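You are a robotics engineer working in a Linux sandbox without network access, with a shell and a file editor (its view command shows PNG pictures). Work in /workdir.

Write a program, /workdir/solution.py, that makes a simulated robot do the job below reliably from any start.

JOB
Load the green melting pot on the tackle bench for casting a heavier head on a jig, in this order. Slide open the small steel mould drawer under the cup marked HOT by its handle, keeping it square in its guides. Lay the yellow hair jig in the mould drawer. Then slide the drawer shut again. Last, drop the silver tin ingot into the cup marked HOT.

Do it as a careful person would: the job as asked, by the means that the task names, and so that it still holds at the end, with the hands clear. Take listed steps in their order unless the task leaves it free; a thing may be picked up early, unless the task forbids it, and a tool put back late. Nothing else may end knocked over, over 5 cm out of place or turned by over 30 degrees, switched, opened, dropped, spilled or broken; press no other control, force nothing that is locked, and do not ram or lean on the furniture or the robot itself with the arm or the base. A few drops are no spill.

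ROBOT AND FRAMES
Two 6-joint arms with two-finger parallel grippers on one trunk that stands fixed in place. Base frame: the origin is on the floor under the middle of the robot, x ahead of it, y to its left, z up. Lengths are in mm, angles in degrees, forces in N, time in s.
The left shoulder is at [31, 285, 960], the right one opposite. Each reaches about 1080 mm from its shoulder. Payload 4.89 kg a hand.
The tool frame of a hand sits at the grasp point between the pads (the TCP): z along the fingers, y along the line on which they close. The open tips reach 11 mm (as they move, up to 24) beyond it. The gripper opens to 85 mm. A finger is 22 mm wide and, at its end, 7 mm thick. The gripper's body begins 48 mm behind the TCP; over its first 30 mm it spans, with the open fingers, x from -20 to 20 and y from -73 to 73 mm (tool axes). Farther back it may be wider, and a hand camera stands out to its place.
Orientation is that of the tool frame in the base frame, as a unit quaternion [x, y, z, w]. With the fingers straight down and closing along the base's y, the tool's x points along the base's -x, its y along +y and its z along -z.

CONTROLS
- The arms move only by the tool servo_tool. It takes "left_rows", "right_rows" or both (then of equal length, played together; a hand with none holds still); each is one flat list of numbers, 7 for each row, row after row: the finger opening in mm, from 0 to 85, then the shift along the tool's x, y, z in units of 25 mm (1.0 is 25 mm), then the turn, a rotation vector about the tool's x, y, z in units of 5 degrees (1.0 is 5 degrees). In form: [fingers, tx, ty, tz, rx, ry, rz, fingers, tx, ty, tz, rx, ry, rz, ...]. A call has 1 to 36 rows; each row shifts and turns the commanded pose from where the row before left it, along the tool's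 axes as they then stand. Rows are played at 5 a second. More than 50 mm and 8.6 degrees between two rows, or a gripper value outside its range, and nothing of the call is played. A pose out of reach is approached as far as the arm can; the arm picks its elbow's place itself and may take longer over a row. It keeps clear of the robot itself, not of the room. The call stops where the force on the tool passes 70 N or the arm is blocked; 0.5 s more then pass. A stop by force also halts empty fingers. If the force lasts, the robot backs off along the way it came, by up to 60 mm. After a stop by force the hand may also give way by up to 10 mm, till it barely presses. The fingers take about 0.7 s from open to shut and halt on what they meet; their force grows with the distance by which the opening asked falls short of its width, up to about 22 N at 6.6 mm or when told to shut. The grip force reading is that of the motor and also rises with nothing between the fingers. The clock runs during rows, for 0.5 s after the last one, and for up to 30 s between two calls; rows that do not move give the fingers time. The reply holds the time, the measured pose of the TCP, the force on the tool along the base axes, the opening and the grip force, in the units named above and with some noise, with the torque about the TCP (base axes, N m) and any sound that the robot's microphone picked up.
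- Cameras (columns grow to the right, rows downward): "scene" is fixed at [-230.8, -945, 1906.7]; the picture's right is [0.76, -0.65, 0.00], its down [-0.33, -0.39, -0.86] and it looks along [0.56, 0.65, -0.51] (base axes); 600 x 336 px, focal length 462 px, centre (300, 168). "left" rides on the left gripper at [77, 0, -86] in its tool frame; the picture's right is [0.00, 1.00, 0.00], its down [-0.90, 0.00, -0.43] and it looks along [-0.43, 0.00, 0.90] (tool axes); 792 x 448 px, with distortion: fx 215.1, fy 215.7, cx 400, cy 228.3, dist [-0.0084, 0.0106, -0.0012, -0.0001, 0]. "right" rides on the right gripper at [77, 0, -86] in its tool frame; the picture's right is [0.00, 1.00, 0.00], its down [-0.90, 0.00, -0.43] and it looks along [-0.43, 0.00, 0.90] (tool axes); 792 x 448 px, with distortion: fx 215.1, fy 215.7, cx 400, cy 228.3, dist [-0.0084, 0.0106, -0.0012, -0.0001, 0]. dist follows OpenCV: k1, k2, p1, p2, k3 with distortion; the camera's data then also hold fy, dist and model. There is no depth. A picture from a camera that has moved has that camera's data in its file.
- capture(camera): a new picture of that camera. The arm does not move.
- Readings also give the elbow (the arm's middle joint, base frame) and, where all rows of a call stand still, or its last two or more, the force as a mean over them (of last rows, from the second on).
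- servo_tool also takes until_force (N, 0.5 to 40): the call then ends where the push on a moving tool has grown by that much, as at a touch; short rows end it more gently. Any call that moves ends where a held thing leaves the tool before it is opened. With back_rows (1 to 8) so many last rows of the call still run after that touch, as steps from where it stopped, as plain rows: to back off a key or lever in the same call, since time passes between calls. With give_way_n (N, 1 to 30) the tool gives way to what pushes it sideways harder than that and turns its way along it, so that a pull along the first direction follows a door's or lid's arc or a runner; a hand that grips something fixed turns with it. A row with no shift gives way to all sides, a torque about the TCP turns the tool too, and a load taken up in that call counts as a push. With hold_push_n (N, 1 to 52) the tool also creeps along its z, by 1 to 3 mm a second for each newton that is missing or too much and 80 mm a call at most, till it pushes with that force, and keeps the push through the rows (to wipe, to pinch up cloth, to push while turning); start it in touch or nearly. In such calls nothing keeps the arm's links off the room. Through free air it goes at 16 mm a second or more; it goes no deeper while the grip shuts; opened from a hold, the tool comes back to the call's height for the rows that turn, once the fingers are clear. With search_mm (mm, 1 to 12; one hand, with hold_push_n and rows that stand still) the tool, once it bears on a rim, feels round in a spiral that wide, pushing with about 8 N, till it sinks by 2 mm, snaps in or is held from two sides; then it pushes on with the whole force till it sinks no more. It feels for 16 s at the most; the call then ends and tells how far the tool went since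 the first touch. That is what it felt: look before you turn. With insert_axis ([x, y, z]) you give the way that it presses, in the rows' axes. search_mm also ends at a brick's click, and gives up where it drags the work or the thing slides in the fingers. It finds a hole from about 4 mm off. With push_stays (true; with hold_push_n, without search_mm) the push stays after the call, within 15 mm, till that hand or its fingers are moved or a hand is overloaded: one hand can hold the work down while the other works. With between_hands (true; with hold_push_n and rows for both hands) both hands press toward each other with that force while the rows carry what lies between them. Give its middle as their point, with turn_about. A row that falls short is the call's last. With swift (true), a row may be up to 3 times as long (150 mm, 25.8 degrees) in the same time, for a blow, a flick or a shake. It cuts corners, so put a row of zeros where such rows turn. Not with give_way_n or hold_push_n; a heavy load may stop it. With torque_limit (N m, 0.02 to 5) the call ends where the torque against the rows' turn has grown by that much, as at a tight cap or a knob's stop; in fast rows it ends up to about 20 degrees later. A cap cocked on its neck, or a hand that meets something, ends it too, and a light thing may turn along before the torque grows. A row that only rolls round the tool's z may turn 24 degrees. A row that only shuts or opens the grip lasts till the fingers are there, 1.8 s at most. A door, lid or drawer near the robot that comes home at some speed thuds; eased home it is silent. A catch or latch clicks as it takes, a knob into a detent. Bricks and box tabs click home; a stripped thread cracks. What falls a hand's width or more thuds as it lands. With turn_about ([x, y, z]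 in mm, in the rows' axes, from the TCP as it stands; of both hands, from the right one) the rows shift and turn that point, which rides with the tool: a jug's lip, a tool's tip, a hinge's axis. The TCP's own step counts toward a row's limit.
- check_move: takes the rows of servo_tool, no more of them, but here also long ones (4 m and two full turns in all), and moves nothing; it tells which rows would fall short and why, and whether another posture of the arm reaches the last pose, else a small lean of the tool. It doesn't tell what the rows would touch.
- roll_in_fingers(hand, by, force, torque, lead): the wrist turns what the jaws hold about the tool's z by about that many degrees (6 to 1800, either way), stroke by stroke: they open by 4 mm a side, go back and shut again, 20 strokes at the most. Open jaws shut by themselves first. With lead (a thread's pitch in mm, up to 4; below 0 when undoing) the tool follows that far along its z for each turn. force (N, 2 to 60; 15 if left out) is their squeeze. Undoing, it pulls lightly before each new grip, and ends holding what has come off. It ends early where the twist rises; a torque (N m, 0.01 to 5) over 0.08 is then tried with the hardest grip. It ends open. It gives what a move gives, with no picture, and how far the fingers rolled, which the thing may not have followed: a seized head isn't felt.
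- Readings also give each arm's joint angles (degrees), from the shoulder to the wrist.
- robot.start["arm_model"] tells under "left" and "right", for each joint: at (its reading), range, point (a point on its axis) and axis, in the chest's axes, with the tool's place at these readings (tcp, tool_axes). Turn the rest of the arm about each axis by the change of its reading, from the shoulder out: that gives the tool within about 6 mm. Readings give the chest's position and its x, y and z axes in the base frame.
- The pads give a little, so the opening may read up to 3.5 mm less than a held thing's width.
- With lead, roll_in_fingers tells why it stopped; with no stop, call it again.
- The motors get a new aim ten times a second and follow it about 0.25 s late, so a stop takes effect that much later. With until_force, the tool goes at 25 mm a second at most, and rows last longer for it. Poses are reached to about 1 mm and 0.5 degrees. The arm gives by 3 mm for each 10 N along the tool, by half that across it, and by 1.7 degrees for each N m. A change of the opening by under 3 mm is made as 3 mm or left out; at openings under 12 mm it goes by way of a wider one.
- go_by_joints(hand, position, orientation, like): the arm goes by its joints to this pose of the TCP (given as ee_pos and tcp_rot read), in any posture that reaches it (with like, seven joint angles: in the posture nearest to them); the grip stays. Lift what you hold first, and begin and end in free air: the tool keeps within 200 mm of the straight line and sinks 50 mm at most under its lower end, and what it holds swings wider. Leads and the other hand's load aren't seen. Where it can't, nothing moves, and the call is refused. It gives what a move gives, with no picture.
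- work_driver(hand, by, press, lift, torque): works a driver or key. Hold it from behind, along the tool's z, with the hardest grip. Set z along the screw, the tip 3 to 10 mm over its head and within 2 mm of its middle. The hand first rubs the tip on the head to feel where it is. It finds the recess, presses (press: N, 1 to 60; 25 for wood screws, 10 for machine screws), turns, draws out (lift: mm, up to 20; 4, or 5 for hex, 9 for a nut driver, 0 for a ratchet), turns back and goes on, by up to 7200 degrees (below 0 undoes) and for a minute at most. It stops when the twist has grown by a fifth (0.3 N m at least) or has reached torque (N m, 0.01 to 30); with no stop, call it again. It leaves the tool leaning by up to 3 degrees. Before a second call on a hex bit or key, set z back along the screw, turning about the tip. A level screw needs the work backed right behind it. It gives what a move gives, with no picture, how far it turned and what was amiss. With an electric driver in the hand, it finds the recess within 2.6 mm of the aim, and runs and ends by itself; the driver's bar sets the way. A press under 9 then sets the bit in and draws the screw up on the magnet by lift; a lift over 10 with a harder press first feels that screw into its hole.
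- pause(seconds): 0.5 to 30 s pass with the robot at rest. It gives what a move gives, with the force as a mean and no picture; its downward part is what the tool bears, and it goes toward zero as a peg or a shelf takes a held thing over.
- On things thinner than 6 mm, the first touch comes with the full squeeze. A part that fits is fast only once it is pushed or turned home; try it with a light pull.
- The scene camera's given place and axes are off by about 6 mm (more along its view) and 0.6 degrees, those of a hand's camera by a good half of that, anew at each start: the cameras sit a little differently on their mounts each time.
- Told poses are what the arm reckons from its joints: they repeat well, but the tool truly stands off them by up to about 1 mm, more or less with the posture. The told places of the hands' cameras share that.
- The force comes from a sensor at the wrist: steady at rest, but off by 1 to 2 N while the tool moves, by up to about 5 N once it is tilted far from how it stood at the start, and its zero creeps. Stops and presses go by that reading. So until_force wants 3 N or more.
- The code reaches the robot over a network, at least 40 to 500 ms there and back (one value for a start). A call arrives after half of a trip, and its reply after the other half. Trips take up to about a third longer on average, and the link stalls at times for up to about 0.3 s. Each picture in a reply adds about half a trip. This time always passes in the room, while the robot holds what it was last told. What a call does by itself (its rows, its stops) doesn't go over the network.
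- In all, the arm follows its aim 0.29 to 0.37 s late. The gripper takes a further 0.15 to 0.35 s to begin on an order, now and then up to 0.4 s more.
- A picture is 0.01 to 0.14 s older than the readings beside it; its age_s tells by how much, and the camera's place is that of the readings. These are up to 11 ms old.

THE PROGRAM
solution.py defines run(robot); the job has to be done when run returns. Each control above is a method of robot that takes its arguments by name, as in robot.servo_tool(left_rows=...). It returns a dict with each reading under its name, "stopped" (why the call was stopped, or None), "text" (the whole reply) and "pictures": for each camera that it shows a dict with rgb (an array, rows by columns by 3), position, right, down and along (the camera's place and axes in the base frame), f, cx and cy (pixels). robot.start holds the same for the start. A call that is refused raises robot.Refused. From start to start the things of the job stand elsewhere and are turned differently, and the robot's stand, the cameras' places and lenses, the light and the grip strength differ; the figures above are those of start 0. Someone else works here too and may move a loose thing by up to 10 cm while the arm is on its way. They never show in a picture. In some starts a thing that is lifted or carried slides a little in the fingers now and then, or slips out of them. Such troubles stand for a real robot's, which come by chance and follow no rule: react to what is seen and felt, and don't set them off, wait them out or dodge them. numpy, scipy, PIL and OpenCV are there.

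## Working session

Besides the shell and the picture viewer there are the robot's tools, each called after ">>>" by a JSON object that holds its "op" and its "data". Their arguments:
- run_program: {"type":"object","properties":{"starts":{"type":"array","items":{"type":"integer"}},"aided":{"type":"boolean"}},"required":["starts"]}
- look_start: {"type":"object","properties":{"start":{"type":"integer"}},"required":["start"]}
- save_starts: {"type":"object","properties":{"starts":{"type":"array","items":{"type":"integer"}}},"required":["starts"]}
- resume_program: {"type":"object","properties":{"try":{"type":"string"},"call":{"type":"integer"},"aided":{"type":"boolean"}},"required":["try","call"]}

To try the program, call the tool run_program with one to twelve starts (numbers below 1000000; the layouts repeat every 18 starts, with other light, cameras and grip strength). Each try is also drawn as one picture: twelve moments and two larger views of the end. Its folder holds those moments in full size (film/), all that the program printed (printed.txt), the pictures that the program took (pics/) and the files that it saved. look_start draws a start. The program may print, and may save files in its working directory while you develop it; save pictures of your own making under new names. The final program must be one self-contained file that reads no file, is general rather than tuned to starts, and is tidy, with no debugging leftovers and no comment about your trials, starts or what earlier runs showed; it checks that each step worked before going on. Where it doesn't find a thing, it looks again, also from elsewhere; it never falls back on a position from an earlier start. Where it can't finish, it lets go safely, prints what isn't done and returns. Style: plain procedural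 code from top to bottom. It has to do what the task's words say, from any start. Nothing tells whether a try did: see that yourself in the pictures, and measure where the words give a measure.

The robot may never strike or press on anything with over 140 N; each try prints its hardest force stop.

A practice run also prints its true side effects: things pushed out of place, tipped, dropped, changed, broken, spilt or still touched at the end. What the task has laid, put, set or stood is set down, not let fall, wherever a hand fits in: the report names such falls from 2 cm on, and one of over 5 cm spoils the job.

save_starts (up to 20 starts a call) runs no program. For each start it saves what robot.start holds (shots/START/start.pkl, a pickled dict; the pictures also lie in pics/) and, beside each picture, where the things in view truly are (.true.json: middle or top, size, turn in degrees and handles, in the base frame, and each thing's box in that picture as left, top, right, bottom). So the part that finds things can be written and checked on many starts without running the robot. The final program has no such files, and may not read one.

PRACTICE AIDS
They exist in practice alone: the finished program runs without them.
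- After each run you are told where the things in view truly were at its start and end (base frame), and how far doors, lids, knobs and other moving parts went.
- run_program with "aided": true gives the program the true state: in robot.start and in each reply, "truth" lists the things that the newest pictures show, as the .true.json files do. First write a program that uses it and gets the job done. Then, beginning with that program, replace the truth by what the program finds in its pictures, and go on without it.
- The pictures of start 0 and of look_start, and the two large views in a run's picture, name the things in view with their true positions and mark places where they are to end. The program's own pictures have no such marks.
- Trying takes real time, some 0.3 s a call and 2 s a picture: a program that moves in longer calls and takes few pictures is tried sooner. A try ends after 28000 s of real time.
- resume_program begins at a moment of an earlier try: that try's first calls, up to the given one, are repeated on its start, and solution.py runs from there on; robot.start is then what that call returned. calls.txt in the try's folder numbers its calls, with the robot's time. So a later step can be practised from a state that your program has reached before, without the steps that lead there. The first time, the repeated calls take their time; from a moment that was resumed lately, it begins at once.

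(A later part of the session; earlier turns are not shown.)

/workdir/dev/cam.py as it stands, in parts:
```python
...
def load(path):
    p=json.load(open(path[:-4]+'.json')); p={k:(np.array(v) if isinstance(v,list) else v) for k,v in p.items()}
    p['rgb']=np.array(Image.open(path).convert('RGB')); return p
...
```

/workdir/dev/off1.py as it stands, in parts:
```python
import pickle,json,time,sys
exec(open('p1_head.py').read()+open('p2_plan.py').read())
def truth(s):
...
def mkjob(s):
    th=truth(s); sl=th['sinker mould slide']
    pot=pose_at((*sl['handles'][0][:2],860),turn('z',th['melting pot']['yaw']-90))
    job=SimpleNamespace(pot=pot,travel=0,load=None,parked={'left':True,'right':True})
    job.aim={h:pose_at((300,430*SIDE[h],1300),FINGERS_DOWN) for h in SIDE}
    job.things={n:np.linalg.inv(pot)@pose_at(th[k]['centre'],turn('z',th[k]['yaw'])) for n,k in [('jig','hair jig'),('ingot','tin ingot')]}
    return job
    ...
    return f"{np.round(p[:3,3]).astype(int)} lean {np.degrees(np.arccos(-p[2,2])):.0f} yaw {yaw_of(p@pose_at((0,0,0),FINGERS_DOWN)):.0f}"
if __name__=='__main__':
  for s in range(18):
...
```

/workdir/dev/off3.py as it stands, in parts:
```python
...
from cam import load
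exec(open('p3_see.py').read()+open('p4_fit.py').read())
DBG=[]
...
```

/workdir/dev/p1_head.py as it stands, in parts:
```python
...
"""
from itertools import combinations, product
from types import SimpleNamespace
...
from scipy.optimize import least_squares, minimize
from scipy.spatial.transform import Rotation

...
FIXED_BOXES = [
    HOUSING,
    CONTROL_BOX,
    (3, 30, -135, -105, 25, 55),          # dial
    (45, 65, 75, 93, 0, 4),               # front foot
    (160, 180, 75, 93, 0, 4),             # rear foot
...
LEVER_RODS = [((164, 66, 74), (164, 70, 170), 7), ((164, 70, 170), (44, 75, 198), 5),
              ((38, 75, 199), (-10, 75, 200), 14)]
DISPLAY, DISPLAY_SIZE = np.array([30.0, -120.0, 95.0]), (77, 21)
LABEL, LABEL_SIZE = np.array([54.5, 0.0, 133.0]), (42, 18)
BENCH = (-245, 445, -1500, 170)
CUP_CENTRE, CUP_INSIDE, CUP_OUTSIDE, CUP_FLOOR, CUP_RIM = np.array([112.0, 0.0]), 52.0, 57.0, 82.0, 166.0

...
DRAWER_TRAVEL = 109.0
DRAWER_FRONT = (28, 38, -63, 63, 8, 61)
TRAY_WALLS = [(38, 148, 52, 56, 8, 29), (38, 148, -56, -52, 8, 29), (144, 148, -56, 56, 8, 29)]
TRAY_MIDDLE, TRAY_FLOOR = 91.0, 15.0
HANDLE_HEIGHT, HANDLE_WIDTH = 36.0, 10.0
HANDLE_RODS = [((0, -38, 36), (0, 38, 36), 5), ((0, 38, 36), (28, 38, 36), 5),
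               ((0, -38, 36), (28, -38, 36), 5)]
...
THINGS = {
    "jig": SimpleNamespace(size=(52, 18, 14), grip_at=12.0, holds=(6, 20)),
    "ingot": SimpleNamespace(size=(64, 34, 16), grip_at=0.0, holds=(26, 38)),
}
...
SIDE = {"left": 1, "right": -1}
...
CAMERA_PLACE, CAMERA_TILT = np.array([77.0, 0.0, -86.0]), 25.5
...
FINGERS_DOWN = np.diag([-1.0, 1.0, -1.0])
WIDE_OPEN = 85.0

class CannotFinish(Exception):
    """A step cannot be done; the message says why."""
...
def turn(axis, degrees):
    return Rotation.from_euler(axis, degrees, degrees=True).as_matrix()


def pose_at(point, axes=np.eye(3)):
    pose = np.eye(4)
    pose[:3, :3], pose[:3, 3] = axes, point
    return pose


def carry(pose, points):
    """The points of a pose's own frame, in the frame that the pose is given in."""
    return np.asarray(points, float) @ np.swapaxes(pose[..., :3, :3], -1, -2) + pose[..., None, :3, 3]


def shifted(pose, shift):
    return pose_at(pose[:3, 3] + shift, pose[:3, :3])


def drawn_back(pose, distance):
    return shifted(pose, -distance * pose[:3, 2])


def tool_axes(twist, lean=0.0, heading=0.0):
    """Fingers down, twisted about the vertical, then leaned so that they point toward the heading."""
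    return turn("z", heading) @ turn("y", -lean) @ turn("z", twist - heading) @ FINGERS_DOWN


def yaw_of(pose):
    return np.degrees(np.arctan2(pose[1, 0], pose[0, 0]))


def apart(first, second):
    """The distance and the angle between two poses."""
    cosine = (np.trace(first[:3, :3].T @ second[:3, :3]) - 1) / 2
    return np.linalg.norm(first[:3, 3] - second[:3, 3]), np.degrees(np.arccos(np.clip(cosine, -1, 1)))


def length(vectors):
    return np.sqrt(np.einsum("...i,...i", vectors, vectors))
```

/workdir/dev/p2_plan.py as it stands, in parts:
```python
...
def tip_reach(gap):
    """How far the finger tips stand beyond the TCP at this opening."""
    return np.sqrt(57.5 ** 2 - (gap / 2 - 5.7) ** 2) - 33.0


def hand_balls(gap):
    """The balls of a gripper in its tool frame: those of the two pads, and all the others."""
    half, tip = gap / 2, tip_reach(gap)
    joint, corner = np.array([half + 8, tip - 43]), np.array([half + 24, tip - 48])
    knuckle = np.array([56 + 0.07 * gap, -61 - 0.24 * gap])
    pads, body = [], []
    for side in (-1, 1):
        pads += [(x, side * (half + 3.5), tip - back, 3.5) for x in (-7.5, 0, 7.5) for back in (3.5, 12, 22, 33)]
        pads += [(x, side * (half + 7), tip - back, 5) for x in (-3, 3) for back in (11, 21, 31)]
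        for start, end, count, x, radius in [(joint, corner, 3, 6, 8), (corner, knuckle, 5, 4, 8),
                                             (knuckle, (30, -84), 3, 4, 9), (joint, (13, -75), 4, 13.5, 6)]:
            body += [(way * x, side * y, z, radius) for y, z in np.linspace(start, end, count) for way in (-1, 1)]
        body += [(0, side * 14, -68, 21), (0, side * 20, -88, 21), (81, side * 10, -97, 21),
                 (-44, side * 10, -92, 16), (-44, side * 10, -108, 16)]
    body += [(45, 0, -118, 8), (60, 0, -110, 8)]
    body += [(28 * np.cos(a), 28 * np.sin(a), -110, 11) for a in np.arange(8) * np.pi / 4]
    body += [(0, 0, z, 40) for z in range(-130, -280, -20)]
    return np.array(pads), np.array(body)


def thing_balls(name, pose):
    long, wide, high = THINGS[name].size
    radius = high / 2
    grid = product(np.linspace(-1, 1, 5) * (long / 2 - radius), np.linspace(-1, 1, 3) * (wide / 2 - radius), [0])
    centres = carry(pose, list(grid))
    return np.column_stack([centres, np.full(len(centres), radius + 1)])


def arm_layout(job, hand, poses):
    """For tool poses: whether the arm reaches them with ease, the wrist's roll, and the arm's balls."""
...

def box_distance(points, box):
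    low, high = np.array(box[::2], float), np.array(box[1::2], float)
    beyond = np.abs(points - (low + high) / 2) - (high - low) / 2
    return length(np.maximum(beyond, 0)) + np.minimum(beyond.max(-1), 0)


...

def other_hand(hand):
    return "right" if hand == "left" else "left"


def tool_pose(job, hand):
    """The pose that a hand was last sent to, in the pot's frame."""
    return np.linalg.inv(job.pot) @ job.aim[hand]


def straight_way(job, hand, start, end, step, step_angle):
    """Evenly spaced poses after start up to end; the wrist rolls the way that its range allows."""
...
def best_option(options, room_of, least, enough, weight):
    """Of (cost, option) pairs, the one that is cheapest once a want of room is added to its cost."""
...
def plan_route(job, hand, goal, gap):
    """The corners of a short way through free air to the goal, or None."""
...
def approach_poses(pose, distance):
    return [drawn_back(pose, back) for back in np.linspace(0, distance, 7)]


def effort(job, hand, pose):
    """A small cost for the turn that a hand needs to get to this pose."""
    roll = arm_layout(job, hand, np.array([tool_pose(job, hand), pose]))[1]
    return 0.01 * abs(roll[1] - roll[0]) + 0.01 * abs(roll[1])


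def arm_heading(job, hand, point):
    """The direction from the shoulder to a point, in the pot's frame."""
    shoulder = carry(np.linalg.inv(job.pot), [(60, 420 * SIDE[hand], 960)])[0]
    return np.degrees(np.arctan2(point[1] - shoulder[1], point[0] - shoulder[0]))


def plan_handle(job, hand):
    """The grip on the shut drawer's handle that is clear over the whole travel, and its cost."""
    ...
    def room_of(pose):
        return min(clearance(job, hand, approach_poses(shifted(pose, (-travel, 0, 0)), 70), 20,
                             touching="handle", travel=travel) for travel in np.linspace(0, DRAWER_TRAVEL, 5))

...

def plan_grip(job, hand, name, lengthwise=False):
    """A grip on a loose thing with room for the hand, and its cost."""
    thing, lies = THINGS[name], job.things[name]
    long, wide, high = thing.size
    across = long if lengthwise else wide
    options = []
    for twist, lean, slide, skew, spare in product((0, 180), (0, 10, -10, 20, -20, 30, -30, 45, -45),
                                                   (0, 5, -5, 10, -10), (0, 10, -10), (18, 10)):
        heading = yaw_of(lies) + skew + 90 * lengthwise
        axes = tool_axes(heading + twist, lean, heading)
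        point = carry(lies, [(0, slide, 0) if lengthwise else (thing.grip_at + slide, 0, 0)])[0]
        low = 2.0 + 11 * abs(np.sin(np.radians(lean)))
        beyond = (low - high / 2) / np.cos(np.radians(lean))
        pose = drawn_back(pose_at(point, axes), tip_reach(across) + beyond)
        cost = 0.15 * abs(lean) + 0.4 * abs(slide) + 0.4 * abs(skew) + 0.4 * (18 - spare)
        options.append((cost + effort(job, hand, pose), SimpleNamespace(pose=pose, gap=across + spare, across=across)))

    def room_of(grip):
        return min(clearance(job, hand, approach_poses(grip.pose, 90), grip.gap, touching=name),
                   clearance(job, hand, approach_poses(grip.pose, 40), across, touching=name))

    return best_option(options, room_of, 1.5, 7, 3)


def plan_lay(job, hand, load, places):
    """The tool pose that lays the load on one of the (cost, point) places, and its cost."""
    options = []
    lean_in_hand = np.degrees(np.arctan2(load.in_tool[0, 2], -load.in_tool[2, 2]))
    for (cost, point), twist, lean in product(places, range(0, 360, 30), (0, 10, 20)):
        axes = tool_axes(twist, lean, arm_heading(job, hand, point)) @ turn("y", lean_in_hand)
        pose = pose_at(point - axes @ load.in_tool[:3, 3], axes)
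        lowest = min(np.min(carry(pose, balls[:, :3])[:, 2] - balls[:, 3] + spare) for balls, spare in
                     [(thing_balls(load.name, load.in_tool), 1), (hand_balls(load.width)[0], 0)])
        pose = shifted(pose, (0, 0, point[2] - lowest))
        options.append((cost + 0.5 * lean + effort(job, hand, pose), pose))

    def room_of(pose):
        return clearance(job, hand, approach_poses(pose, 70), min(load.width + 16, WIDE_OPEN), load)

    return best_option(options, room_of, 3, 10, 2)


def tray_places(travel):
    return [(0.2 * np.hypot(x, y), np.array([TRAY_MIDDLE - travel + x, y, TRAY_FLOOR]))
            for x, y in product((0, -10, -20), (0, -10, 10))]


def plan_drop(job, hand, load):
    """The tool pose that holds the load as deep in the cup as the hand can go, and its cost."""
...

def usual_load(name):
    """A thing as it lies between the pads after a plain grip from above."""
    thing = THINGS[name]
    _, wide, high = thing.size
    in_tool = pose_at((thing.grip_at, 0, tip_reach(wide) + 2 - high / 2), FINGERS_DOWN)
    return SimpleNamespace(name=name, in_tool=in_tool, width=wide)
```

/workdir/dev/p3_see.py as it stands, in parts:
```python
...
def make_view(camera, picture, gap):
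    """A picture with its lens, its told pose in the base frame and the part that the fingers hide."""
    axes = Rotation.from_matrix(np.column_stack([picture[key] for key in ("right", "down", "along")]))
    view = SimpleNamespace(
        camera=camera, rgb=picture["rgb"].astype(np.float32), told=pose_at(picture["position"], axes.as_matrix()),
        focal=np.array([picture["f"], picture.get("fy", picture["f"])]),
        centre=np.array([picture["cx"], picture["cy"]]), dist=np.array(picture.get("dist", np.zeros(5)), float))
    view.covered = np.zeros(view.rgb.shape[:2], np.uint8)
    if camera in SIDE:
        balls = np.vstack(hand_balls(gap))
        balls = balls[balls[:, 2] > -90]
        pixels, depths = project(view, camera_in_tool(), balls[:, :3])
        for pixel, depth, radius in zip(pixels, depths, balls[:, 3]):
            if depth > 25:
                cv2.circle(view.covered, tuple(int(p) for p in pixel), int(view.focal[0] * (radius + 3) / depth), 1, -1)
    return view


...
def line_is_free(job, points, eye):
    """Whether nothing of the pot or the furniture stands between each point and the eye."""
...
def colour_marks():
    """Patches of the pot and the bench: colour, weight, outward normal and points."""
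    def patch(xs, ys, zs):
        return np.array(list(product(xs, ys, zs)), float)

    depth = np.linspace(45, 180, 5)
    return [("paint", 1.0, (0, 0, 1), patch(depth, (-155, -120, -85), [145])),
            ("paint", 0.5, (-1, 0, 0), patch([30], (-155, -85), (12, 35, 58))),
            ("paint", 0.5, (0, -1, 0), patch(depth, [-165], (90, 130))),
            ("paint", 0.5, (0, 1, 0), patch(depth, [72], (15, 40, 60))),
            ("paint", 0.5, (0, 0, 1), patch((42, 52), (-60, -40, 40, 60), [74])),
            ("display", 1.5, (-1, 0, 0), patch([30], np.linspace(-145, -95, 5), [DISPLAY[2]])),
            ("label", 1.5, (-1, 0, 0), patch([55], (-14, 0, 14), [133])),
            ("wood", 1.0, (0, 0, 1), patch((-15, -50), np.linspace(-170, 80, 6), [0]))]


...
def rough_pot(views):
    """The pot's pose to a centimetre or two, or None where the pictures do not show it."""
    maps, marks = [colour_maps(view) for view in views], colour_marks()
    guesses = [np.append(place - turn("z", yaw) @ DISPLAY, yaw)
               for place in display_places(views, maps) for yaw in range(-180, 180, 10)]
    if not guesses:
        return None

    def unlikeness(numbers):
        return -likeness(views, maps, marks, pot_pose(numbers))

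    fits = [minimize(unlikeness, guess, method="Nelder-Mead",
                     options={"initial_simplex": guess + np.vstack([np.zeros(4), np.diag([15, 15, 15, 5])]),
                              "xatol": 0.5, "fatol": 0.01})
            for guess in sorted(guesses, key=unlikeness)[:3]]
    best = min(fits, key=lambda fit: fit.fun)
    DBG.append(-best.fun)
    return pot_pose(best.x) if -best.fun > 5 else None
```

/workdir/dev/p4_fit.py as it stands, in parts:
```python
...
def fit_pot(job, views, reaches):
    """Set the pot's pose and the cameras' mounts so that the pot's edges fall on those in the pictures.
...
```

View /workdir/pics/a.png

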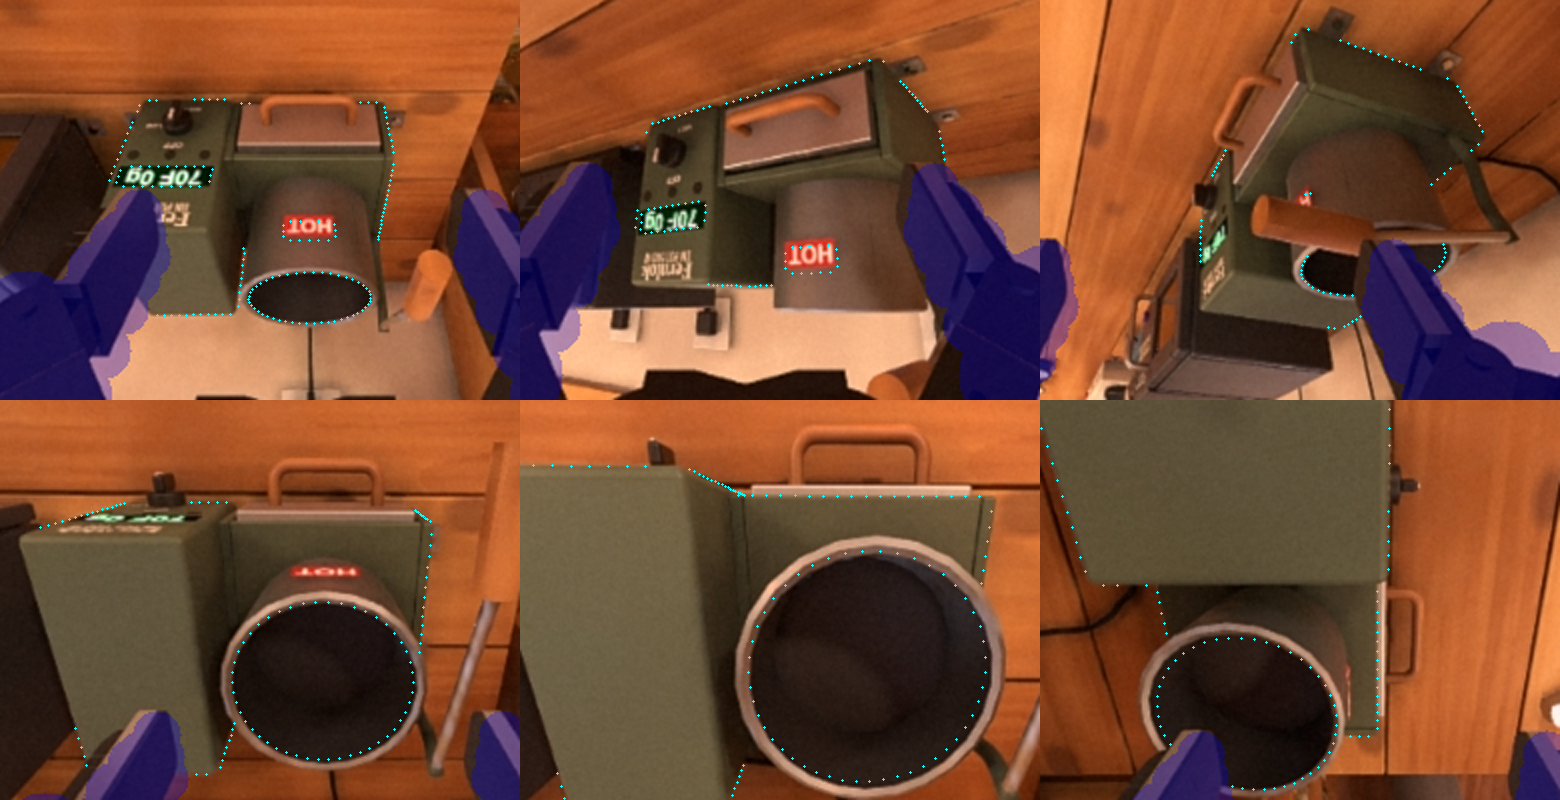

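```bash
cd /workdir/dev; python3 - <<'E'
s=open('p1_head.py').read()
s=s.replace("np.array([54.5, 0.0, 133.0]), (42, 18)","np.array([54.5, 0.0, 128.7]), (42, 17)")
s=s.replace("52.0, 57.0, 82.0, 166.0","52.8, 57.5, 82.0, 166.0")
s=s.replace("from itertools import","from functools import lru_cache\nfrom itertools import")
s=s.replace('grip_at=12.0, holds=(6, 20))','grip_at=12.0, slides=(0, 5, -5, -10), holds=(6, 20))')
s=s.replace('grip_at=0.0, holds=(26, 38))','grip_at=0.0, slides=(0, 8, -8, 15, -15, 22, -22), holds=(26, 38))')
open('p1_head.py','w').write(s)

s=open('p2_plan.py').read()
a=s.index("def box_distance"); b=s.index("def other_hand")
s=s[:a]+'''def box_distance(points, boxes):
    limits = np.array(boxes, np.float32)
    beyond = [np.maximum(limits[:, 2 * k, None] - points[:, k], points[:, k] - limits[:, 2 * k + 1, None])
              for k in range(3)]
    outside = np.sqrt(sum(np.maximum(part, 0) ** 2 for part in beyond))
    return np.where(outside > 0, outside, np.maximum.reduce(beyond)).min(0)


def rod_distance(points, rod):
    start, axis = np.array(rod[0], float), np.subtract(rod[1], rod[0])
    share = np.clip((points - start) @ axis / (axis @ axis), 0, 1)
    return length(points - start - share[:, None] * axis) - rod[2]


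def ball_distance(points, balls):
    return (cdist(balls[:, :3], points) - balls[:, 3:]).min(0)


def room_distance(points, travel, handle=True):
    """How far the points are from the pot and the furniture, with the drawer that far open."""
    in_drawer = points + (travel, 0, 0)
    off_wall = np.abs(length(points[:, :2] - CUP_CENTRE) - (CUP_INSIDE + CUP_OUTSIDE) / 2)
    parts = [box_distance(points, FIXED_BOXES), box_distance(in_drawer, [DRAWER_FRONT] + TRAY_WALLS),
             np.hypot(off_wall, np.maximum(points[:, 2] - CUP_RIM + 2, 0)) - (CUP_OUTSIDE - CUP_INSIDE) / 2]
    parts += [rod_distance(points, rod) for rod in LEVER_RODS]
    parts += [rod_distance(in_drawer, rod) for rod in HANDLE_RODS[0 if handle else 1:]]
    return np.min(parts, 0)


def clearance(job, hand, poses, gap, load=None, touching=None, travel=None):
    """The least room round the arm, its hand and its load over these poses; -inf if out of reach.

    `touching` names the thing or handle that is meant to lie between the pads. Pads and load may
    come down to the bench.
    """
    poses = np.array(poses)
    reached, roll, arm, arm_radii = arm_layout(job, hand, poses)
    if not reached.all() or np.any(np.abs(np.diff(roll)) > 90):
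        return -np.inf
    low, body = hand_balls(round(gap))
    if load is not None:
        low = np.vstack([low, thing_balls(load.name, load.in_tool)])
    points = np.concatenate([carry(poses, low[:, :3]), carry(poses, body[:, :3]), arm], 1).reshape(-1, 3)
    radii = np.concatenate([low[:, 3], body[:, 3], arm_radii])
    may_sink = np.tile(10.0 * (np.arange(len(radii)) < len(low)), len(poses))
    room = np.minimum(room_distance(points, job.travel if travel is None else travel, touching != "handle"),
                      points[:, 2] + may_sink)
    others = [thing_balls(name, pose) for name, pose in job.things.items() if name != touching]
    if job.hand == hand:
        idle = tool_pose(job, other_hand(hand))
        _, _, idle_arm, idle_radii = arm_layout(job, other_hand(hand), idle[None])
        others += [np.column_stack([idle_arm[0], idle_radii]),
                   np.column_stack([carry(idle, [(0, 0, -70), (0, 0, -170)]), (110, 70)])]
    if others:
        room = np.minimum(room, ball_distance(points, np.vstack(others)))
    return float((room - np.tile(radii, len(poses))).min())


'''+s[b:]
s=s.replace("def hand_balls(gap):","@lru_cache\ndef hand_balls(gap):")
a=s.index("def plan_grip"); b=s.index("def plan_lay")
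s=s[:a]+'''def grip_pose(name, lies, way):
    """The tool pose that brings the finger tips just over the ground, to either side of a thing."""
    thing = THINGS[name]
    heading = yaw_of(lies) + way.skew + 90 * way.lengthwise
    point = carry(lies, [(0, way.slide, 0) if way.lengthwise else (thing.grip_at + way.slide, 0, 0)])[0]
    tips_height = 2.0 + 11 * abs(np.sin(np.radians(way.lean)))
    beyond = (tips_height - thing.size[2] / 2) / np.cos(np.radians(way.lean))
    return drawn_back(pose_at(point, tool_axes(heading + way.twist, way.lean, heading)), tip_reach(way.across) + beyond)


def plan_grip(job, hand, name, plain, travel=None):
    """A way to grip a loose thing with room for the hand, and its cost. A plain one is square across it."""
    thing, lies = THINGS[name], job.things[name]
    leans = (0, 10, -10, 20, -20, 30, -30)
    if plain:
        choices = product([False], leans, thing.slides[:3], [0])
    else:
        leans += (45, -45, 55, -55)
        choices = [*product([False], leans, thing.slides, (0, 10, -10)), *product([True], leans, (0, 6, -6), (0, 12, -12))]
    efforts = {(lengthwise, twist): effort(job, hand, pose_at(lies[:3, 3], tool_axes(yaw_of(lies) + 90 * lengthwise + twist)))
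               for lengthwise, twist in product((False, True), (0, 180))}
    options = []
    for (lengthwise, lean, slide, skew), twist, spare in product(choices, (0, 180), (18, 10)):
        across = thing.size[0 if lengthwise else 1]
        way = SimpleNamespace(lengthwise=lengthwise, lean=lean, slide=slide, skew=skew, twist=twist,
                              across=across, gap=across + spare)
        cost = 0.15 * abs(lean) + 0.4 * (abs(slide) + abs(skew) + 18 - spare) + 10 * lengthwise
        options.append((cost + efforts[lengthwise, twist], way))

    def room_of(way):
        pose = grip_pose(name, lies, way)
        room = clearance(job, hand, [pose], way.gap, touching=name, travel=travel)
        for gap, back in [(way.gap, HOVER), (way.across, 45)]:
            if room > 0:
                room = min(room, clearance(job, hand, approach_poses(pose, back), gap, touching=name, travel=travel))
        return room

    return best_option(options, room_of, 4 if plain else 1.5, 7, 3)


'''+s[b:]
s=s.replace("hand_balls(load.width)","hand_balls(round(load.width))")
s=s.replace('''def usual_load(name):''','''def plan_look(job, hand, point, distance, facings=range(0, 360, 30), leans=(0, 15, 30)):
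    """A pose from which the hand's camera has a free view of the point from that far away."""
    ahead = CAMERA_PLACE + distance * np.array([-np.sin(np.radians(12)), 0, np.cos(np.radians(12))])
    options = []
    for facing, lean in product(facings, leans):
        for heading in {facing, arm_heading(job, hand, point)} if lean else [facing]:
            axes = tool_axes(facing, lean, heading)
            pose = pose_at(point - axes @ ahead, axes)
            options.append((0.1 * abs(lean - leans[0]) + (heading != facing) + effort(job, hand, pose), pose))
    around = point + np.array([(0, 0, 0), (20, 0, 0), (-20, 0, 0), (0, 20, 0), (0, -20, 0)])
    around = around[room_distance(around, job.travel) > 2]

    def room_of(pose):
        in_view = line_is_free(job, around, carry(pose, [CAMERA_PLACE])[0])
        return min(clearance(job, hand, [pose], WIDE_OPEN), 30) - 18 * np.sum(~in_view) / max(len(around), 1)

    return best_option(options, room_of, 15, 30, 1)[0]


def usual_load(name):''')
open('p2_plan.py','w').write(s)
s=open('p1_head.py').read()
s=s.replace("from scipy.spatial.transform","from scipy.spatial.distance import cdist\nfrom scipy.spatial.transform")
s=s.replace("WIDE_OPEN = 85.0","WIDE_OPEN, HANDLE_GAP = 85.0, 20.0\nHOVER = 90.0")
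open('p1_head.py','w').write(s)
s=open('p2_plan.py').read()
s=s.replace("70), 20,","70), HANDLE_GAP,")
open('p2_plan.py','w').write(s)
s=open('p3_see.py').read()
s=s.replace("hand_balls(gap)","hand_balls(round(gap))").replace("[55], (-14, 0, 14), [133]","LABEL[:1], (-14, 0, 14), LABEL[2:]").replace("patch(depth, [72]","patch(depth, [75]")
s=s.replace("    DBG.append(-best.fun)\n","")
open('p3_see.py','w').write(s)
s=open('off1.py').read()
s=s.replace("parked={'left':True,'right':True}","hand=None")
s=s[:s.index("if __name__")]
open('off1.py','w').write(s)
E
cat > off4.py <<'E'
from off1 import *
for s in (1,4,5,10,13,16):
    job=mkjob(s)
    for h in SIDE:
        for n in THINGS:
            for plain in (True,False):
                t=time.time(); w,c=plan_grip(job,h,n,plain)
                if c>4 : print(s,h,n,plain,round(c,1),w and vars(w),w and round(clearance(job,h,approach_poses(grip_pose(n,job.things[n],w),90),w.gap,touching=n),1),f'{time.time()-t:.1f}s')
                if w: break
E
python3 off4.py
```

```text
1 left ingot True inf None None 0.1s
1 left ingot False 34.0 {'lengthwise': False, 'lean': -30, 'slide': 22, 'skew': -10, 'twist': 180, 'across': 34, 'gap': 52} 1.8 0.9s
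1 right ingot True inf None None 0.0s
1 right ingot False 33.4 {'lengthwise': False, 'lean': -30, 'slide': 22, 'skew': -10, 'twist': 180, 'across': 34, 'gap': 52} 1.8 0.6s
4 left jig True 7.8 {'lengthwise': False, 'lean': -20, 'slide': 0, 'skew': 0, 'twist': 0, 'across': 18, 'gap': 36} 5.7 0.1s
4 right jig True 7.6 {'lengthwise': False, 'lean': -20, 'slide': 0, 'skew': 0, 'twist': 180, 'across': 18, 'gap': 36} 5.7 0.1s
5 left jig True 4.9 {'lengthwise': False, 'lean': -30, 'slide': 0, 'skew': 0, 'twist': 180, 'across': 18, 'gap': 36} 8.8 0.0s
5 right jig True 5.9 {'lengthwise': False, 'lean': -30, 'slide': 0, 'skew': 0, 'twist': 180, 'across': 18, 'gap': 36} 8.8 0.0s
10 left jig True 6.0 {'lengthwise': False, 'lean': 30, 'slide': 0, 'skew': 0, 'twist': 0, 'across': 18, 'gap': 36} 6.6 0.0s
10 right jig True 7.5 {'lengthwise': False, 'lean': 30, 'slide': 0, 'skew': 0, 'twist': 0, 'across': 18, 'gap': 36} 6.6 0.0s
13 left ingot True 8.1 {'lengthwise': False, 'lean': -30, 'slide': 8, 'skew': 0, 'twist': 180, 'across': 34, 'gap': 52} 11.2 0.0s
13 right ingot True 9.9 {'lengthwise': False, 'lean': -30, 'slide': 8, 'skew': 0, 'twist': 180, 'across': 34, 'gap': 52} 11.2 0.1s
16 left ingot True 8.6 {'lengthwise': False, 'lean': -30, 'slide': 8, 'skew': 0, 'twist': 180, 'across': 34, 'gap': 52} 7.3 0.0s
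16 right ingot True 8.4 {'lengthwise': False, 'lean': -30, 'slide': 8, 'skew': 0, 'twist': 180, 'across': 34, 'gap': 52} 7.3 0.0s
```

```bash
cd /workdir/dev; cat > off4.py <<'E'
from off1 import *
job=mkjob(1); lies=job.things['ingot']; h='right'
res=[]
for lean,slide,skew,twist,spare,side in product((-20,-25,-30,-35,-40,-45,-50,-55,-60,-65),(10,15,22,26),(0,10,-10,-20),(0,180),(18,10),(0,10,-10)):
    w=SimpleNamespace(lengthwise=False,lean=lean,slide=slide,skew=skew,twist=twist,across=34,gap=34+spare)
    p=grip_pose('ingot',lies,w); p=p@pose_at((0,0,22))@pose_at((0,0,0),turn('x',side))@pose_at((0,0,-22))
    r=clearance(job,h,[p],w.gap,touching='ingot')
    if r>0:
        r=min(clearance(job,h,approach_poses(p,90),w.gap,touching='ingot'),clearance(job,h,approach_poses(p,45),34,touching='ingot'))
        res.append((round(r,1),lean,slide,skew,twist,spare,side))
res.sort(reverse=True)
for r in res[:12]: print(r)
print([r for r in res if r[-1]==0][:8]); print([r for r in res if r[2]<=15][:8])
for lean,slide,skew,twist in product((10,15,20,25,30,-10,-15,-20,-25,-30),(0,6,-6),(0,10,-10,20,-20),(0,180)):
    w=SimpleNamespace(lengthwise=True,lean=lean,slide=slide,skew=skew,twist=twist,across=64,gap=78)
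    p=grip_pose('ingot',lies,w); r=clearance(job,h,approach_poses(p,90),w.gap,touching='ingot')
    if r>0: print('L',round(r,1),lean,slide,skew,twist)
E
python3 off4.py
```

```text
(11.3, -55, 26, -20, 0, 18, -10)
(11.3, -55, 26, -20, 0, 10, -10)
(11.1, -50, 26, -20, 0, 18, -10)
(11.1, -50, 26, -20, 0, 10, -10)
(10.9, -45, 26, -20, 180, 18, 10)
(10.9, -45, 26, -20, 180, 10, 10)
(10.9, -45, 26, -20, 0, 18, -10)
(10.9, -45, 26, -20, 0, 10, -10)
(10.9, -55, 22, -20, 0, 18, -10)
(10.7, -55, 22, -20, 0, 10, -10)
(10.2, -40, 26, -20, 180, 18, 10)
(10.2, -40, 26, -20, 180, 10, 10)
[(9.6, -55, 26, -20, 0, 18, 0), (9.2, -55, 26, -20, 0, 10, 0), (8.6, -50, 26, -20, 0, 18, 0), (8.0, -50, 26, -20, 0, 10, 0), (7.7, -45, 26, -20, 180, 18, 0), (7.7, -45, 26, -20, 0, 18, 0), (7.3, -55, 22, -20, 0, 18, 0), (7.0, -45, 26, -20, 180, 10, 0)]
[(7.1, -55, 15, -20, 0, 18, -10), (6.8, -55, 15, -20, 0, 10, -10), (6.6, -50, 15, -20, 0, 18, -10), (6.4, -50, 15, -20, 0, 10, -10), (6.3, -45, 15, -20, 180, 18, 10), (6.3, -45, 15, -20, 0, 18, -10), (6.2, -30, 15, -20, 180, 18, 10), (6.2, -30, 15, -20, 0, 18, -10)]
```

```bash
cd /workdir/dev; python3 - <<'E'
s=open('p2_plan.py').read()
a=s.index("def plan_grip"); b=s.index("def plan_lay")
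s=s[:a]+'''def load_after(name, lies, way):
    """The thing as it will sit in the hand, once the pads have squared it up and centred it."""
    in_tool = np.linalg.inv(grip_pose(name, lies, way)) @ lies
    grip_point = (0, way.slide, 0) if way.lengthwise else (THINGS[name].grip_at + way.slide, 0, 0)
    squared = pose_at(grip_point, turn("z", way.skew)) @ pose_at(np.negative(grip_point))
    return SimpleNamespace(name=name, in_tool=in_tool @ squared, width=way.across)


def plan_grip(job, hand, name, plain, travel=None):
    """A way to grip a loose thing with room for the hand, and its cost. A plain one is square across it."""
    thing, lies = THINGS[name], job.things[name]
    leans = (0, 10, -10, 20, -20, 30, -30)
    if plain:
        choices = product([False], leans, thing.slides[:3], [0])
    else:
        leans += (45, -45, 55, -55)
        choices = [*product([False], leans, thing.slides, (0, 10, -10, 20, -20)),
                   *product([True], leans, (0, 6, -6), (0, 10, -10))]
    efforts = {twist: effort(job, hand, pose_at(lies[:3, 3], tool_axes(yaw_of(lies) + twist)))
               for twist in (0, 90, 180, 270)}
    options = []
    for (lengthwise, lean, slide, skew), twist, spare in product(choices, (0, 180), (18, 10)):
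        across = thing.size[0 if lengthwise else 1]
        way = SimpleNamespace(lengthwise=lengthwise, lean=lean, slide=slide, skew=skew, twist=twist,
                              across=across, gap=min(across + 0.4 * abs(skew) + spare, WIDE_OPEN))
        cost = 0.15 * abs(lean) + 0.4 * (abs(slide) + abs(skew) + 18 - spare) + 10 * lengthwise
        options.append((cost + efforts[twist + 90 * lengthwise], way))

    def room_of(way):
        pose = grip_pose(name, lies, way)
        room = clearance(job, hand, [pose], way.gap, touching=name, travel=travel)
        for gap, back in [(way.gap, HOVER), (way.across, 45)]:
            if room > 0:
                room = min(room, clearance(job, hand, approach_poses(pose, back), gap, touching=name, travel=travel))
        if room > 0:
            balls = thing_balls(name, load_after(name, lies, way).in_tool)
            lifted = carry(np.array(approach_poses(pose, 45)[1:]), balls[:, :3]).reshape(-1, 3)
            if room_distance(lifted, job.travel if travel is None else travel).min() < balls[0, 3] - 3:
                return 0
        return room

    return best_option(options, room_of, 4 if plain else 1.5, 7, 3)


'''+s[b:]
open('p2_plan.py','w').write(s)
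E
cat > p6_move.py <<'E'
# ---------------------------------------------------------------------------------------------
# Moving
# ---------------------------------------------------------------------------------------------

def measured_pose(job, hand):
    """The pose of a hand as last read, in the base frame."""
    axes = Rotation.from_quat(job.reading[hand + "_tcp_rot"]).as_matrix()
    return pose_at(job.reading[hand + "_ee_pos"], axes)


def play(job, hand, poses, gap, **options):
    """Send a hand through poses in the pot's frame, a row for each. Gives why it stopped, or None."""
    job.gap[hand] = gap
    for first in range(0, len(poses), 36):
        rows = []
        for pose in poses[first:first + 36]:
            step = np.linalg.inv(tool_pose(job, hand)) @ pose
            rows += [gap, *step[:3, 3] / 25, *Rotation.from_matrix(step[:3, :3]).as_rotvec(degrees=True) / 5]
            job.aim[hand] = job.pot @ pose
        reply = job.robot.servo_tool(**{hand + "_rows": [float(number) for number in rows]}, **options)
        job.reading.update(reply)
        LOG(job, hand, reply, options)
        if reply["stopped"]:
            job.aim[hand] = measured_pose(job, hand)
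            return reply["stopped"]
    return None


def set_fingers(job, gap):
    """Open or shut the working hand where it stands; gives the opening that it reached."""
    play(job, job.hand, [tool_pose(job, job.hand)] * 3, gap)
    return job.reading[job.hand + "_finger_gap"]


def glide(job, corners):
    """Take the working hand through free air. Gives False if its load left it on the way."""
    hand = job.hand
    poses = [tool_pose(job, hand)]
    for corner in corners:
        poses += straight_way(job, hand, poses[-1], corner, 22 if job.load else 35, 7) + [corner]
    stopped = play(job, hand, poses[1:] + poses[-1:], job.gap[hand])
    if job.load and not still_held(job):
        return False
    distance, angle = apart(measured_pose(job, hand), job.aim[hand])
    if stopped or distance > 15 or angle > 6:
        job.aim[hand] = measured_pose(job, hand)
        raise CannotFinish(f"the {hand} arm was held up on its way ({stopped or 'it fell short'})")
    if distance > 1.5 or angle > 1:
        job.aim[hand] = measured_pose(job, hand)
        play(job, hand, straight_way(job, hand, tool_pose(job, hand), corners[-1], 22, 7), job.gap[hand])
    return True


def go_to(job, goal, gap=None):
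    """Take the working hand to a pose round all that is known, and set its fingers there."""
    gap = job.gap[job.hand] if gap is None else gap
    route = plan_route(job, job.hand, goal, job.load.width if job.load else job.gap[job.hand])
    if route is None:
        raise CannotFinish(f"the {job.hand} arm has no free way to where it is needed")
    arrived = glide(job, route)
    if arrived and gap != job.gap[job.hand]:
        set_fingers(job, gap)
    return arrived


def feel_to(job, goal, step=4.0, force=5.0):
    """Go straight and slowly until something pushes back. Gives how far short of the goal it ended."""
    hand = job.hand
    play(job, hand, straight_way(job, hand, tool_pose(job, hand), goal, step, 2), job.gap[hand], until_force=force)
    return apart(measured_pose(job, hand), job.pot @ goal)[0]


def still_held(job):
    """Whether the load is between the fingers; if not, it is forgotten."""
    if job.reading[job.hand + "_finger_gap"] < min(job.load.width - 6, job.load.width / 2):
        print(f"The {job.load.name} slipped out of the fingers.")
        job.things[job.load.name] = resting(tool_pose(job, job.hand) @ job.load.in_tool, job.load.name)
        job.load = None
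    return job.load is not None


def resting(pose, name, ground=0.0):
    """The pose in which a thing lies flat on the ground under this one."""
    return pose_at((*pose[:2, 3], ground + THINGS[name].size[2] / 2), turn("z", yaw_of(pose)))


def park(job):
    """Draw the working hand back beside the robot, out of the other one's way."""
    hand = job.hand
    places = [(300, 430), (250, 400), (260, 330), (220, 280)]
    options = [(cost, np.linalg.inv(job.pot) @ pose_at((x, y * SIDE[hand], 1290), FINGERS_DOWN))
               for cost, (x, y) in enumerate(places)]
    pose = best_option(options, lambda pose: clearance(job, hand, [pose], WIDE_OPEN), 0, 40, 0.2)[0]
    if pose is None:
        raise CannotFinish(f"there is no room to park the {hand} arm")
    go_to(job, pose)


def take_view(job, camera):
    reply = job.robot.capture(camera=camera)
    job.reading.update(reply)
    KEEP(job, camera, reply)
    return make_view(camera, reply["pictures"][camera], job.reading.get(camera + "_finger_gap"))


def look_at(job, point, distance, **choices):
    """A picture of the point from the working hand, or None if it cannot get there."""
    pose = plan_look(job, job.hand, np.array(point, float), distance, **choices)
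    if pose is None or plan_route(job, job.hand, pose, job.gap[job.hand]) is None:
        return None
    go_to(job, pose, WIDE_OPEN)
    return take_view(job, job.hand)


E
cat > p7_steps.py <<'E'
# ---------------------------------------------------------------------------------------------
# Getting the bearings
# ---------------------------------------------------------------------------------------------

def find_pot(job):
    """Raise both cameras toward the bench, in one direction after another, until the pot is found."""
    views = [make_view(camera, picture, WIDE_OPEN) for camera, picture in job.robot.start["pictures"].items()]
    points = {hand: job.aim[hand][:3, 3] for hand in SIDE}
    for heading, lean in [(0, 30), (25, 40), (-25, 40), (0, 10)]:
        for hand in SIDE:
            goal = pose_at(points[hand], tool_axes(heading, lean, heading))
            play(job, hand, straight_way(job, hand, job.aim[hand], goal, 30, 7) + [goal] * 2, WIDE_OPEN)
        close_views = [take_view(job, hand) for hand in SIDE]
        pot = rough_pot(views + close_views)
        if pot is not None:
            job.pot = pot
            quality = fit_pot(job, close_views, (12, 8, 5, 3))
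            NOTE(job, "first fit", quality)
            if quality > 0.4:
                job.views = close_views
                return
        job.pot, job.mount = np.eye(4), {camera: np.zeros(6) for camera in job.mount}
        views = [take_view(job, "scene")] + close_views
    raise CannotFinish("the melting pot was not found")


def choose_hand(job):
    """The hand that works the drawer and reaches the cup with the most ease."""
    costs = {hand: plan_handle(job, hand)[1] + plan_drop(job, hand, usual_load("ingot"))[1] for hand in SIDE}
    hand = min(costs, key=costs.get)
    if costs[hand] == np.inf:
        raise CannotFinish("neither arm reaches both the drawer and the cup")
    return hand


def use_hand(job, hand):
    """Make this the working hand: park the other, and settle its camera's mount on the pot."""
    job.hand = other_hand(hand)
    park(job)
    job.hand = hand
    views = [look_at(job, (10, -20, 30), 300, facings=(0, 20, -20), leans=(25, 35, 15, 45)),
             look_at(job, (-10, -60, 30), 340, facings=(90, 70, 110, 50), leans=(0, 15, 30)),
             look_at(job, (20, 30, 30), 320, facings=(-90, -70, -110, -50), leans=(15, 0, 30))]
    views = [view for view in views if view is not None]
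    job.views += views
    quality = fit_pot(job, job.views, (6, 4, 3))
    NOTE(job, "fit", quality, len(views))
    if len(views) < 2 or quality < 0.4:
        raise CannotFinish("the pot could not be measured from close by")
    return views


def locate(job, name, views=()):
    """Find a loose thing: in the pictures at hand, where it was last, then all over the bench."""
    if spot(job, name, views):
        return
    places = [(-120, 0, 0), (-120, -250, 0), (-110, 110, 0), (100, 125, 0), (270, 0, 0), (-100, -480, 0)]
    if name in job.things:
        places.insert(0, job.things.pop(name)[:3, 3])
    for place in places:
        view = look_at(job, place, 300)
        if view is not None and spot(job, name, [view]):
            return
    raise CannotFinish(f"the {name} was not found")


# ---------------------------------------------------------------------------------------------
# Handling the loose things
# ---------------------------------------------------------------------------------------------

def try_pick(job, name, plain):
    """One try to lift a thing, aimed anew from right over it. Gives whether it is in the hand."""
    way = None
    for _ in range(4):
        expected = job.things[name]
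        way = way or plan_grip(job, job.hand, name, plain)[0]
        if way is None:
            return False
        go_to(job, drawn_back(grip_pose(name, expected, way), HOVER), way.gap)
        locate(job, name, [take_view(job, job.hand)])
        pose = grip_pose(name, job.things[name], way)
        distance, angle = apart(drawn_back(pose, HOVER), tool_pose(job, job.hand))
        room = clearance(job, job.hand, approach_poses(pose, HOVER), way.gap, touching=name)
        NOTE(job, "pick", name, vars(way), distance, angle, room)
        if distance < 10 and angle < 15 and room > 1:
            break
        way = None
    else:
        return False
    glide(job, [drawn_back(pose, 35)])
    short = feel_to(job, pose)
    width = set_fingers(job, 0) if short < 4 else 0
    KEEPVIEW(job)
    least, most = (way.across - 12, way.across + 4) if way.lengthwise else THINGS[name].holds
    if not least < width < most:
        set_fingers(job, way.gap)
        glide(job, [drawn_back(pose, HOVER)])
        locate(job, name, [take_view(job, job.hand)])
        return False
    job.load = load_after(name, job.things.pop(name), way)
    job.load.width = width
    ok = glide(job, [drawn_back(pose, 45)])
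    KEEPVIEW(job)
    return ok


def let_go(job, ground, back=70):
    """Open the hand and draw it back; the load is noted as lying on the ground beneath."""
    load, pose = job.load, tool_pose(job, job.hand)
    job.load = None
    set_fingers(job, min(load.width + 16, WIDE_OPEN))
    glide(job, [drawn_back(pose, back)])
    job.things[load.name] = resting(pose @ load.in_tool, load.name, ground)


def set_down(job, places):
    """Lower the load on to one of the (cost, point) places until it touches. Gives whether it got there."""
    pose = plan_lay(job, job.hand, job.load, places)[0]
    if pose is None:
        raise CannotFinish(f"there is no way to set the {job.load.name} down")
    if not go_to(job, drawn_back(pose, 50)):
        return False
    KEEPVIEW(job)
    feel_to(job, drawn_back(pose, 5))
    feel_to(job, shifted(pose, (0, 0, -2)), step=1.2, force=4)
    if not still_held(job):
        return False
    let_go(job, places[0][1][2])
    return True


def free_places(job, near):
    """Places on the bench that are out of the way of the drawer, the pot and the other things."""
    grid = np.array(list(product(range(-190, -50, 20), range(-150, 121, 15), [0])), float)
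    swept = (-DRAWER_TRAVEL - 10, 30, -63, 63, 0, 60)
    room = np.minimum(box_distance(grid, [swept]), room_distance(grid, 0))
    for pose in job.things.values():
        room = np.minimum(room, length(grid - pose[:3, 3]) - 40)
    edge = np.minimum(grid[:, 0] - BENCH[0], BENCH[3] - grid[:, 1])
    costs = np.maximum(70 - room, 0) + 0.3 * np.maximum(90 - edge, 0) + 0.03 * length(grid - near)
    return [(costs[k], grid[k]) for k in np.argsort(costs)[:4]]


def move_aside(job, name):
    """Put a thing where it is easy to take and not in the drawer's way, with whichever hand reaches it."""
    main = job.hand
    if plan_grip(job, main, name, False)[0] is None:
        job.hand = None
        reached = plan_grip(job, other_hand(main), name, False)[0] is not None
        job.hand = main
        if not reached:
            raise CannotFinish(f"the {name} lies where no hand can grip it")
        use_hand(job, other_hand(main))
    near = job.things[name][:3, 3]
    if try_pick(job, name, False):
        set_down(job, free_places(job, near))
    locate(job, name, [take_view(job, job.hand)])
    if job.hand != main:
        use_hand(job, main)


# ---------------------------------------------------------------------------------------------
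# The drawer
# ---------------------------------------------------------------------------------------------

def in_drawers_way(job, name):
    balls = thing_balls(name, job.things[name])
    swept = (-DRAWER_TRAVEL - 35, 30, -40, 40, 0, 60), (DRAWER_FRONT[0] - DRAWER_TRAVEL, 38, -63, 63, 0, 60)
    return np.min(box_distance(balls[:, :3], swept) - balls[:, 3]) < 8


def slide_drawer(job, goal):
    """One try to take the handle and slide the drawer along its guides to its stop at that travel."""
    hand = job.hand
    grip = plan_handle(job, hand)[0]
    if grip is None:
        raise CannotFinish("there is no room for the hand at the drawer's handle")
    at_handle = shifted(grip, (-job.travel, 0, 0))
    go_to(job, drawn_back(at_handle, 70), HANDLE_GAP)
    KEEPVIEW(job)
    glide(job, [drawn_back(at_handle, 30)])
    if feel_to(job, at_handle) < 4 and abs(set_fingers(job, 0) - HANDLE_WIDTH) < 4:
        outward = 1 if goal > job.travel else -1
        for force in (12, 20, 30, 40, 40):
            lag = tool_pose(job, hand)[0, 3] - (grip[0, 3] - job.travel)
            feel_to(job, shifted(grip, (lag - goal - 3 * outward, 0, 0)), 4, force)
            job.travel = grip[0, 3] - (np.linalg.inv(job.pot) @ measured_pose(job, hand))[0, 3]
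            NOTE(job, "travel", job.travel)
            if outward * (goal - job.travel) < 2.5:
                break
        at_handle = shifted(grip, (-job.travel, 0, 0))
        play(job, hand, straight_way(job, hand, tool_pose(job, hand), at_handle, 4, 2), 0)
    set_fingers(job, HANDLE_GAP)
    glide(job, [drawn_back(at_handle, 70)])
    KEEPVIEW(job)


def move_drawer(job, goal):
    for _ in range(3):
        slide_drawer(job, goal)
        if abs(job.travel - goal) < 4:
            job.travel = goal
            return
    raise CannotFinish("the drawer does not slide all the way")


# ---------------------------------------------------------------------------------------------
# The steps of the job
# ---------------------------------------------------------------------------------------------

def open_drawer(job):
    for _ in range(6):
        awkward = [name for name in THINGS if in_drawers_way(job, name)]
        if plan_grip(job, job.hand, "jig", True, DRAWER_TRAVEL)[0] is None:
            awkward.append("jig")
        if not awkward:
            move_drawer(job, DRAWER_TRAVEL)
            return
        move_aside(job, awkward[0])
    raise CannotFinish("the drawer's way could not be cleared")


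def lay_jig(job):
    for _ in range(8):
        if plan_grip(job, job.hand, "jig", True)[0] is None:
            move_aside(job, "jig")
        elif try_pick(job, "jig", True) and set_down(job, tray_places(job.travel)):
            KEEPVIEW(job)
            look_at(job, (TRAY_MIDDLE - job.travel, 0, TRAY_FLOOR), 220)
            del job.things["jig"]
            return
        else:
            locate(job, "jig")
    raise CannotFinish("the jig could not be got into the drawer")


def shut_drawer(job):
    move_drawer(job, 0.0)


def drop_ingot(job):
    for _ in range(8):
        if plan_grip(job, job.hand, "ingot", True)[0] is None:
            move_aside(job, "ingot")
            continue
        if try_pick(job, "ingot", True):
            pose = plan_drop(job, job.hand, job.load)[0]
            if go_to(job, drawn_back(pose, 60)):
                KEEPVIEW(job)
                feel_to(job, pose)
                KEEPVIEW(job)
                width, job.load = job.load.width, None
                set_fingers(job, width + 10)
                glide(job, [drawn_back(pose, 70)])
                KEEPVIEW(job)
                look_at(job, (*CUP_CENTRE, CUP_FLOOR + 10), 290)
                look_at(job, DISPLAY, 250, facings=(0, 20, -20), leans=(30, 40))
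                return
        locate(job, "ingot")
    raise CannotFinish("the ingot could not be got into the cup")


def run(robot):
    job = SimpleNamespace(robot=robot, reading=dict(robot.start), pot=np.eye(4), travel=0.0, things={}, views=[],
                          hand=None, load=None, gap=dict.fromkeys(SIDE, WIDE_OPEN),
                          mount={camera: np.zeros(6) for camera in robot.start["pictures"]})
    job.aim = {hand: measured_pose(job, hand) for hand in SIDE}
    try:
        find_pot(job)
        views = use_hand(job, choose_hand(job))
        for name in THINGS:
            locate(job, name, views)
        open_drawer(job)
        lay_jig(job)
        shut_drawer(job)
        drop_ingot(job)
        park(job)
        print("Done")
    except CannotFinish as trouble:
        print("Not done:", trouble)
    finally:
        FINISH(job)
E
cat > aid.py <<'E'


import pickle, sys, time
REC, TRUTH, LINES = [], {}, []
np.set_printoptions(suppress=True, precision=2, linewidth=200)
def true_pot():
    if "melting pot" not in TRUTH: return None
    t = TRUTH["melting pot"]; R = turn("z", t["yaw"] - 90)
    return pose_at(np.array(t["centre"]) - R @ (111.6, -45, 83), R)
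def OUT(*a):
    LINES.append(" ".join(str(round(x, 2)) if isinstance(x, float) else str(x) for x in a))
def LOG(job, hand, r, options):
    p = np.linalg.inv(job.pot) @ measured_pose(job, hand)
    OUT("   t", r["time_s"], hand[0], p[:3, 3].round(1), "err", (p[:3, 3] - tool_pose(job, hand)[:3, 3]).round(1), "F", r[hand + "_contact_force"], "gap", r[hand + "_finger_gap"], options or "", r["stopped"] or "",
        [l for l in r["text"].split("\n") if not l.startswith(("time_s", "left_", "right_", "left joints", "right joints", "chest"))] or "")
def KEEP(job, camera, r):
    for t in job.robot.start.get("truth", []): TRUTH.setdefault(t["name"], t)
    for t in r.get("truth", []): TRUTH[t["name"]] = t
    f = sys._getframe(2); names = []
    while f and f.f_code.co_name != "run": names.append(f.f_code.co_name); f = f.f_back
    REC.append(dict(camera=camera, picture=r["pictures"][camera], truth=r.get("truth"), known=dict(TRUTH), gap=job.reading.get(camera + "_finger_gap"), travel=job.travel,
                    load=job.load and dict(vars(job.load)), tool=measured_pose(job, camera) if camera in SIDE else None, where=names, things=dict(job.things), t=r.get("time_s")))
    OUT("   pic", len(REC) - 1, camera, names, [(t["name"], t["centre"], t["yaw"], t["tilt"]) for t in r.get("truth", []) if t["name"] in ("hair jig", "tin ingot")])
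def KEEPVIEW(job):
    take_view(job, job.hand)
def NOTE(job, *a):
    T = true_pot(); e = np.linalg.inv(T) @ job.pot if T is not None else job.pot
    OUT(*a, *(("pot", e[:3, 3], round(yaw_of(e), 2), {h: m.round(2).tolist() for h, m in job.mount.items() if m.any()}) if "fit" in a[0] else ()))
def FINISH(job):
    pickle.dump(dict(rec=REC, pot=job.pot, mount=job.mount, start=job.robot.start), open("rec.pkl", "wb"))
    open("log.txt", "w").write("\n".join(LINES) + "\n")
E
cat > aid_spot.py <<'E'
def spot(job, name, views):
    key = {"jig": "hair jig", "ingot": "tin ingot"}[name]
    if not views or key not in TRUTH: return False
    t = TRUTH[key]
    job.things[name] = np.linalg.inv(job.pot) @ pose_at(t["centre"], turn("z", t["yaw"]))
    return True
E
cat p1_head.py p2_plan.py p3_see.py p4_fit.py p6_move.py p7_steps.py aid.py aid_spot.py > ../solution.py; python3 -m pyflakes ../solution.py 2>&1 | head; python3 -c "import sys; sys.path.insert(0,'..'); import solution"
```

```text
python3.13: No module named pyflakes
```

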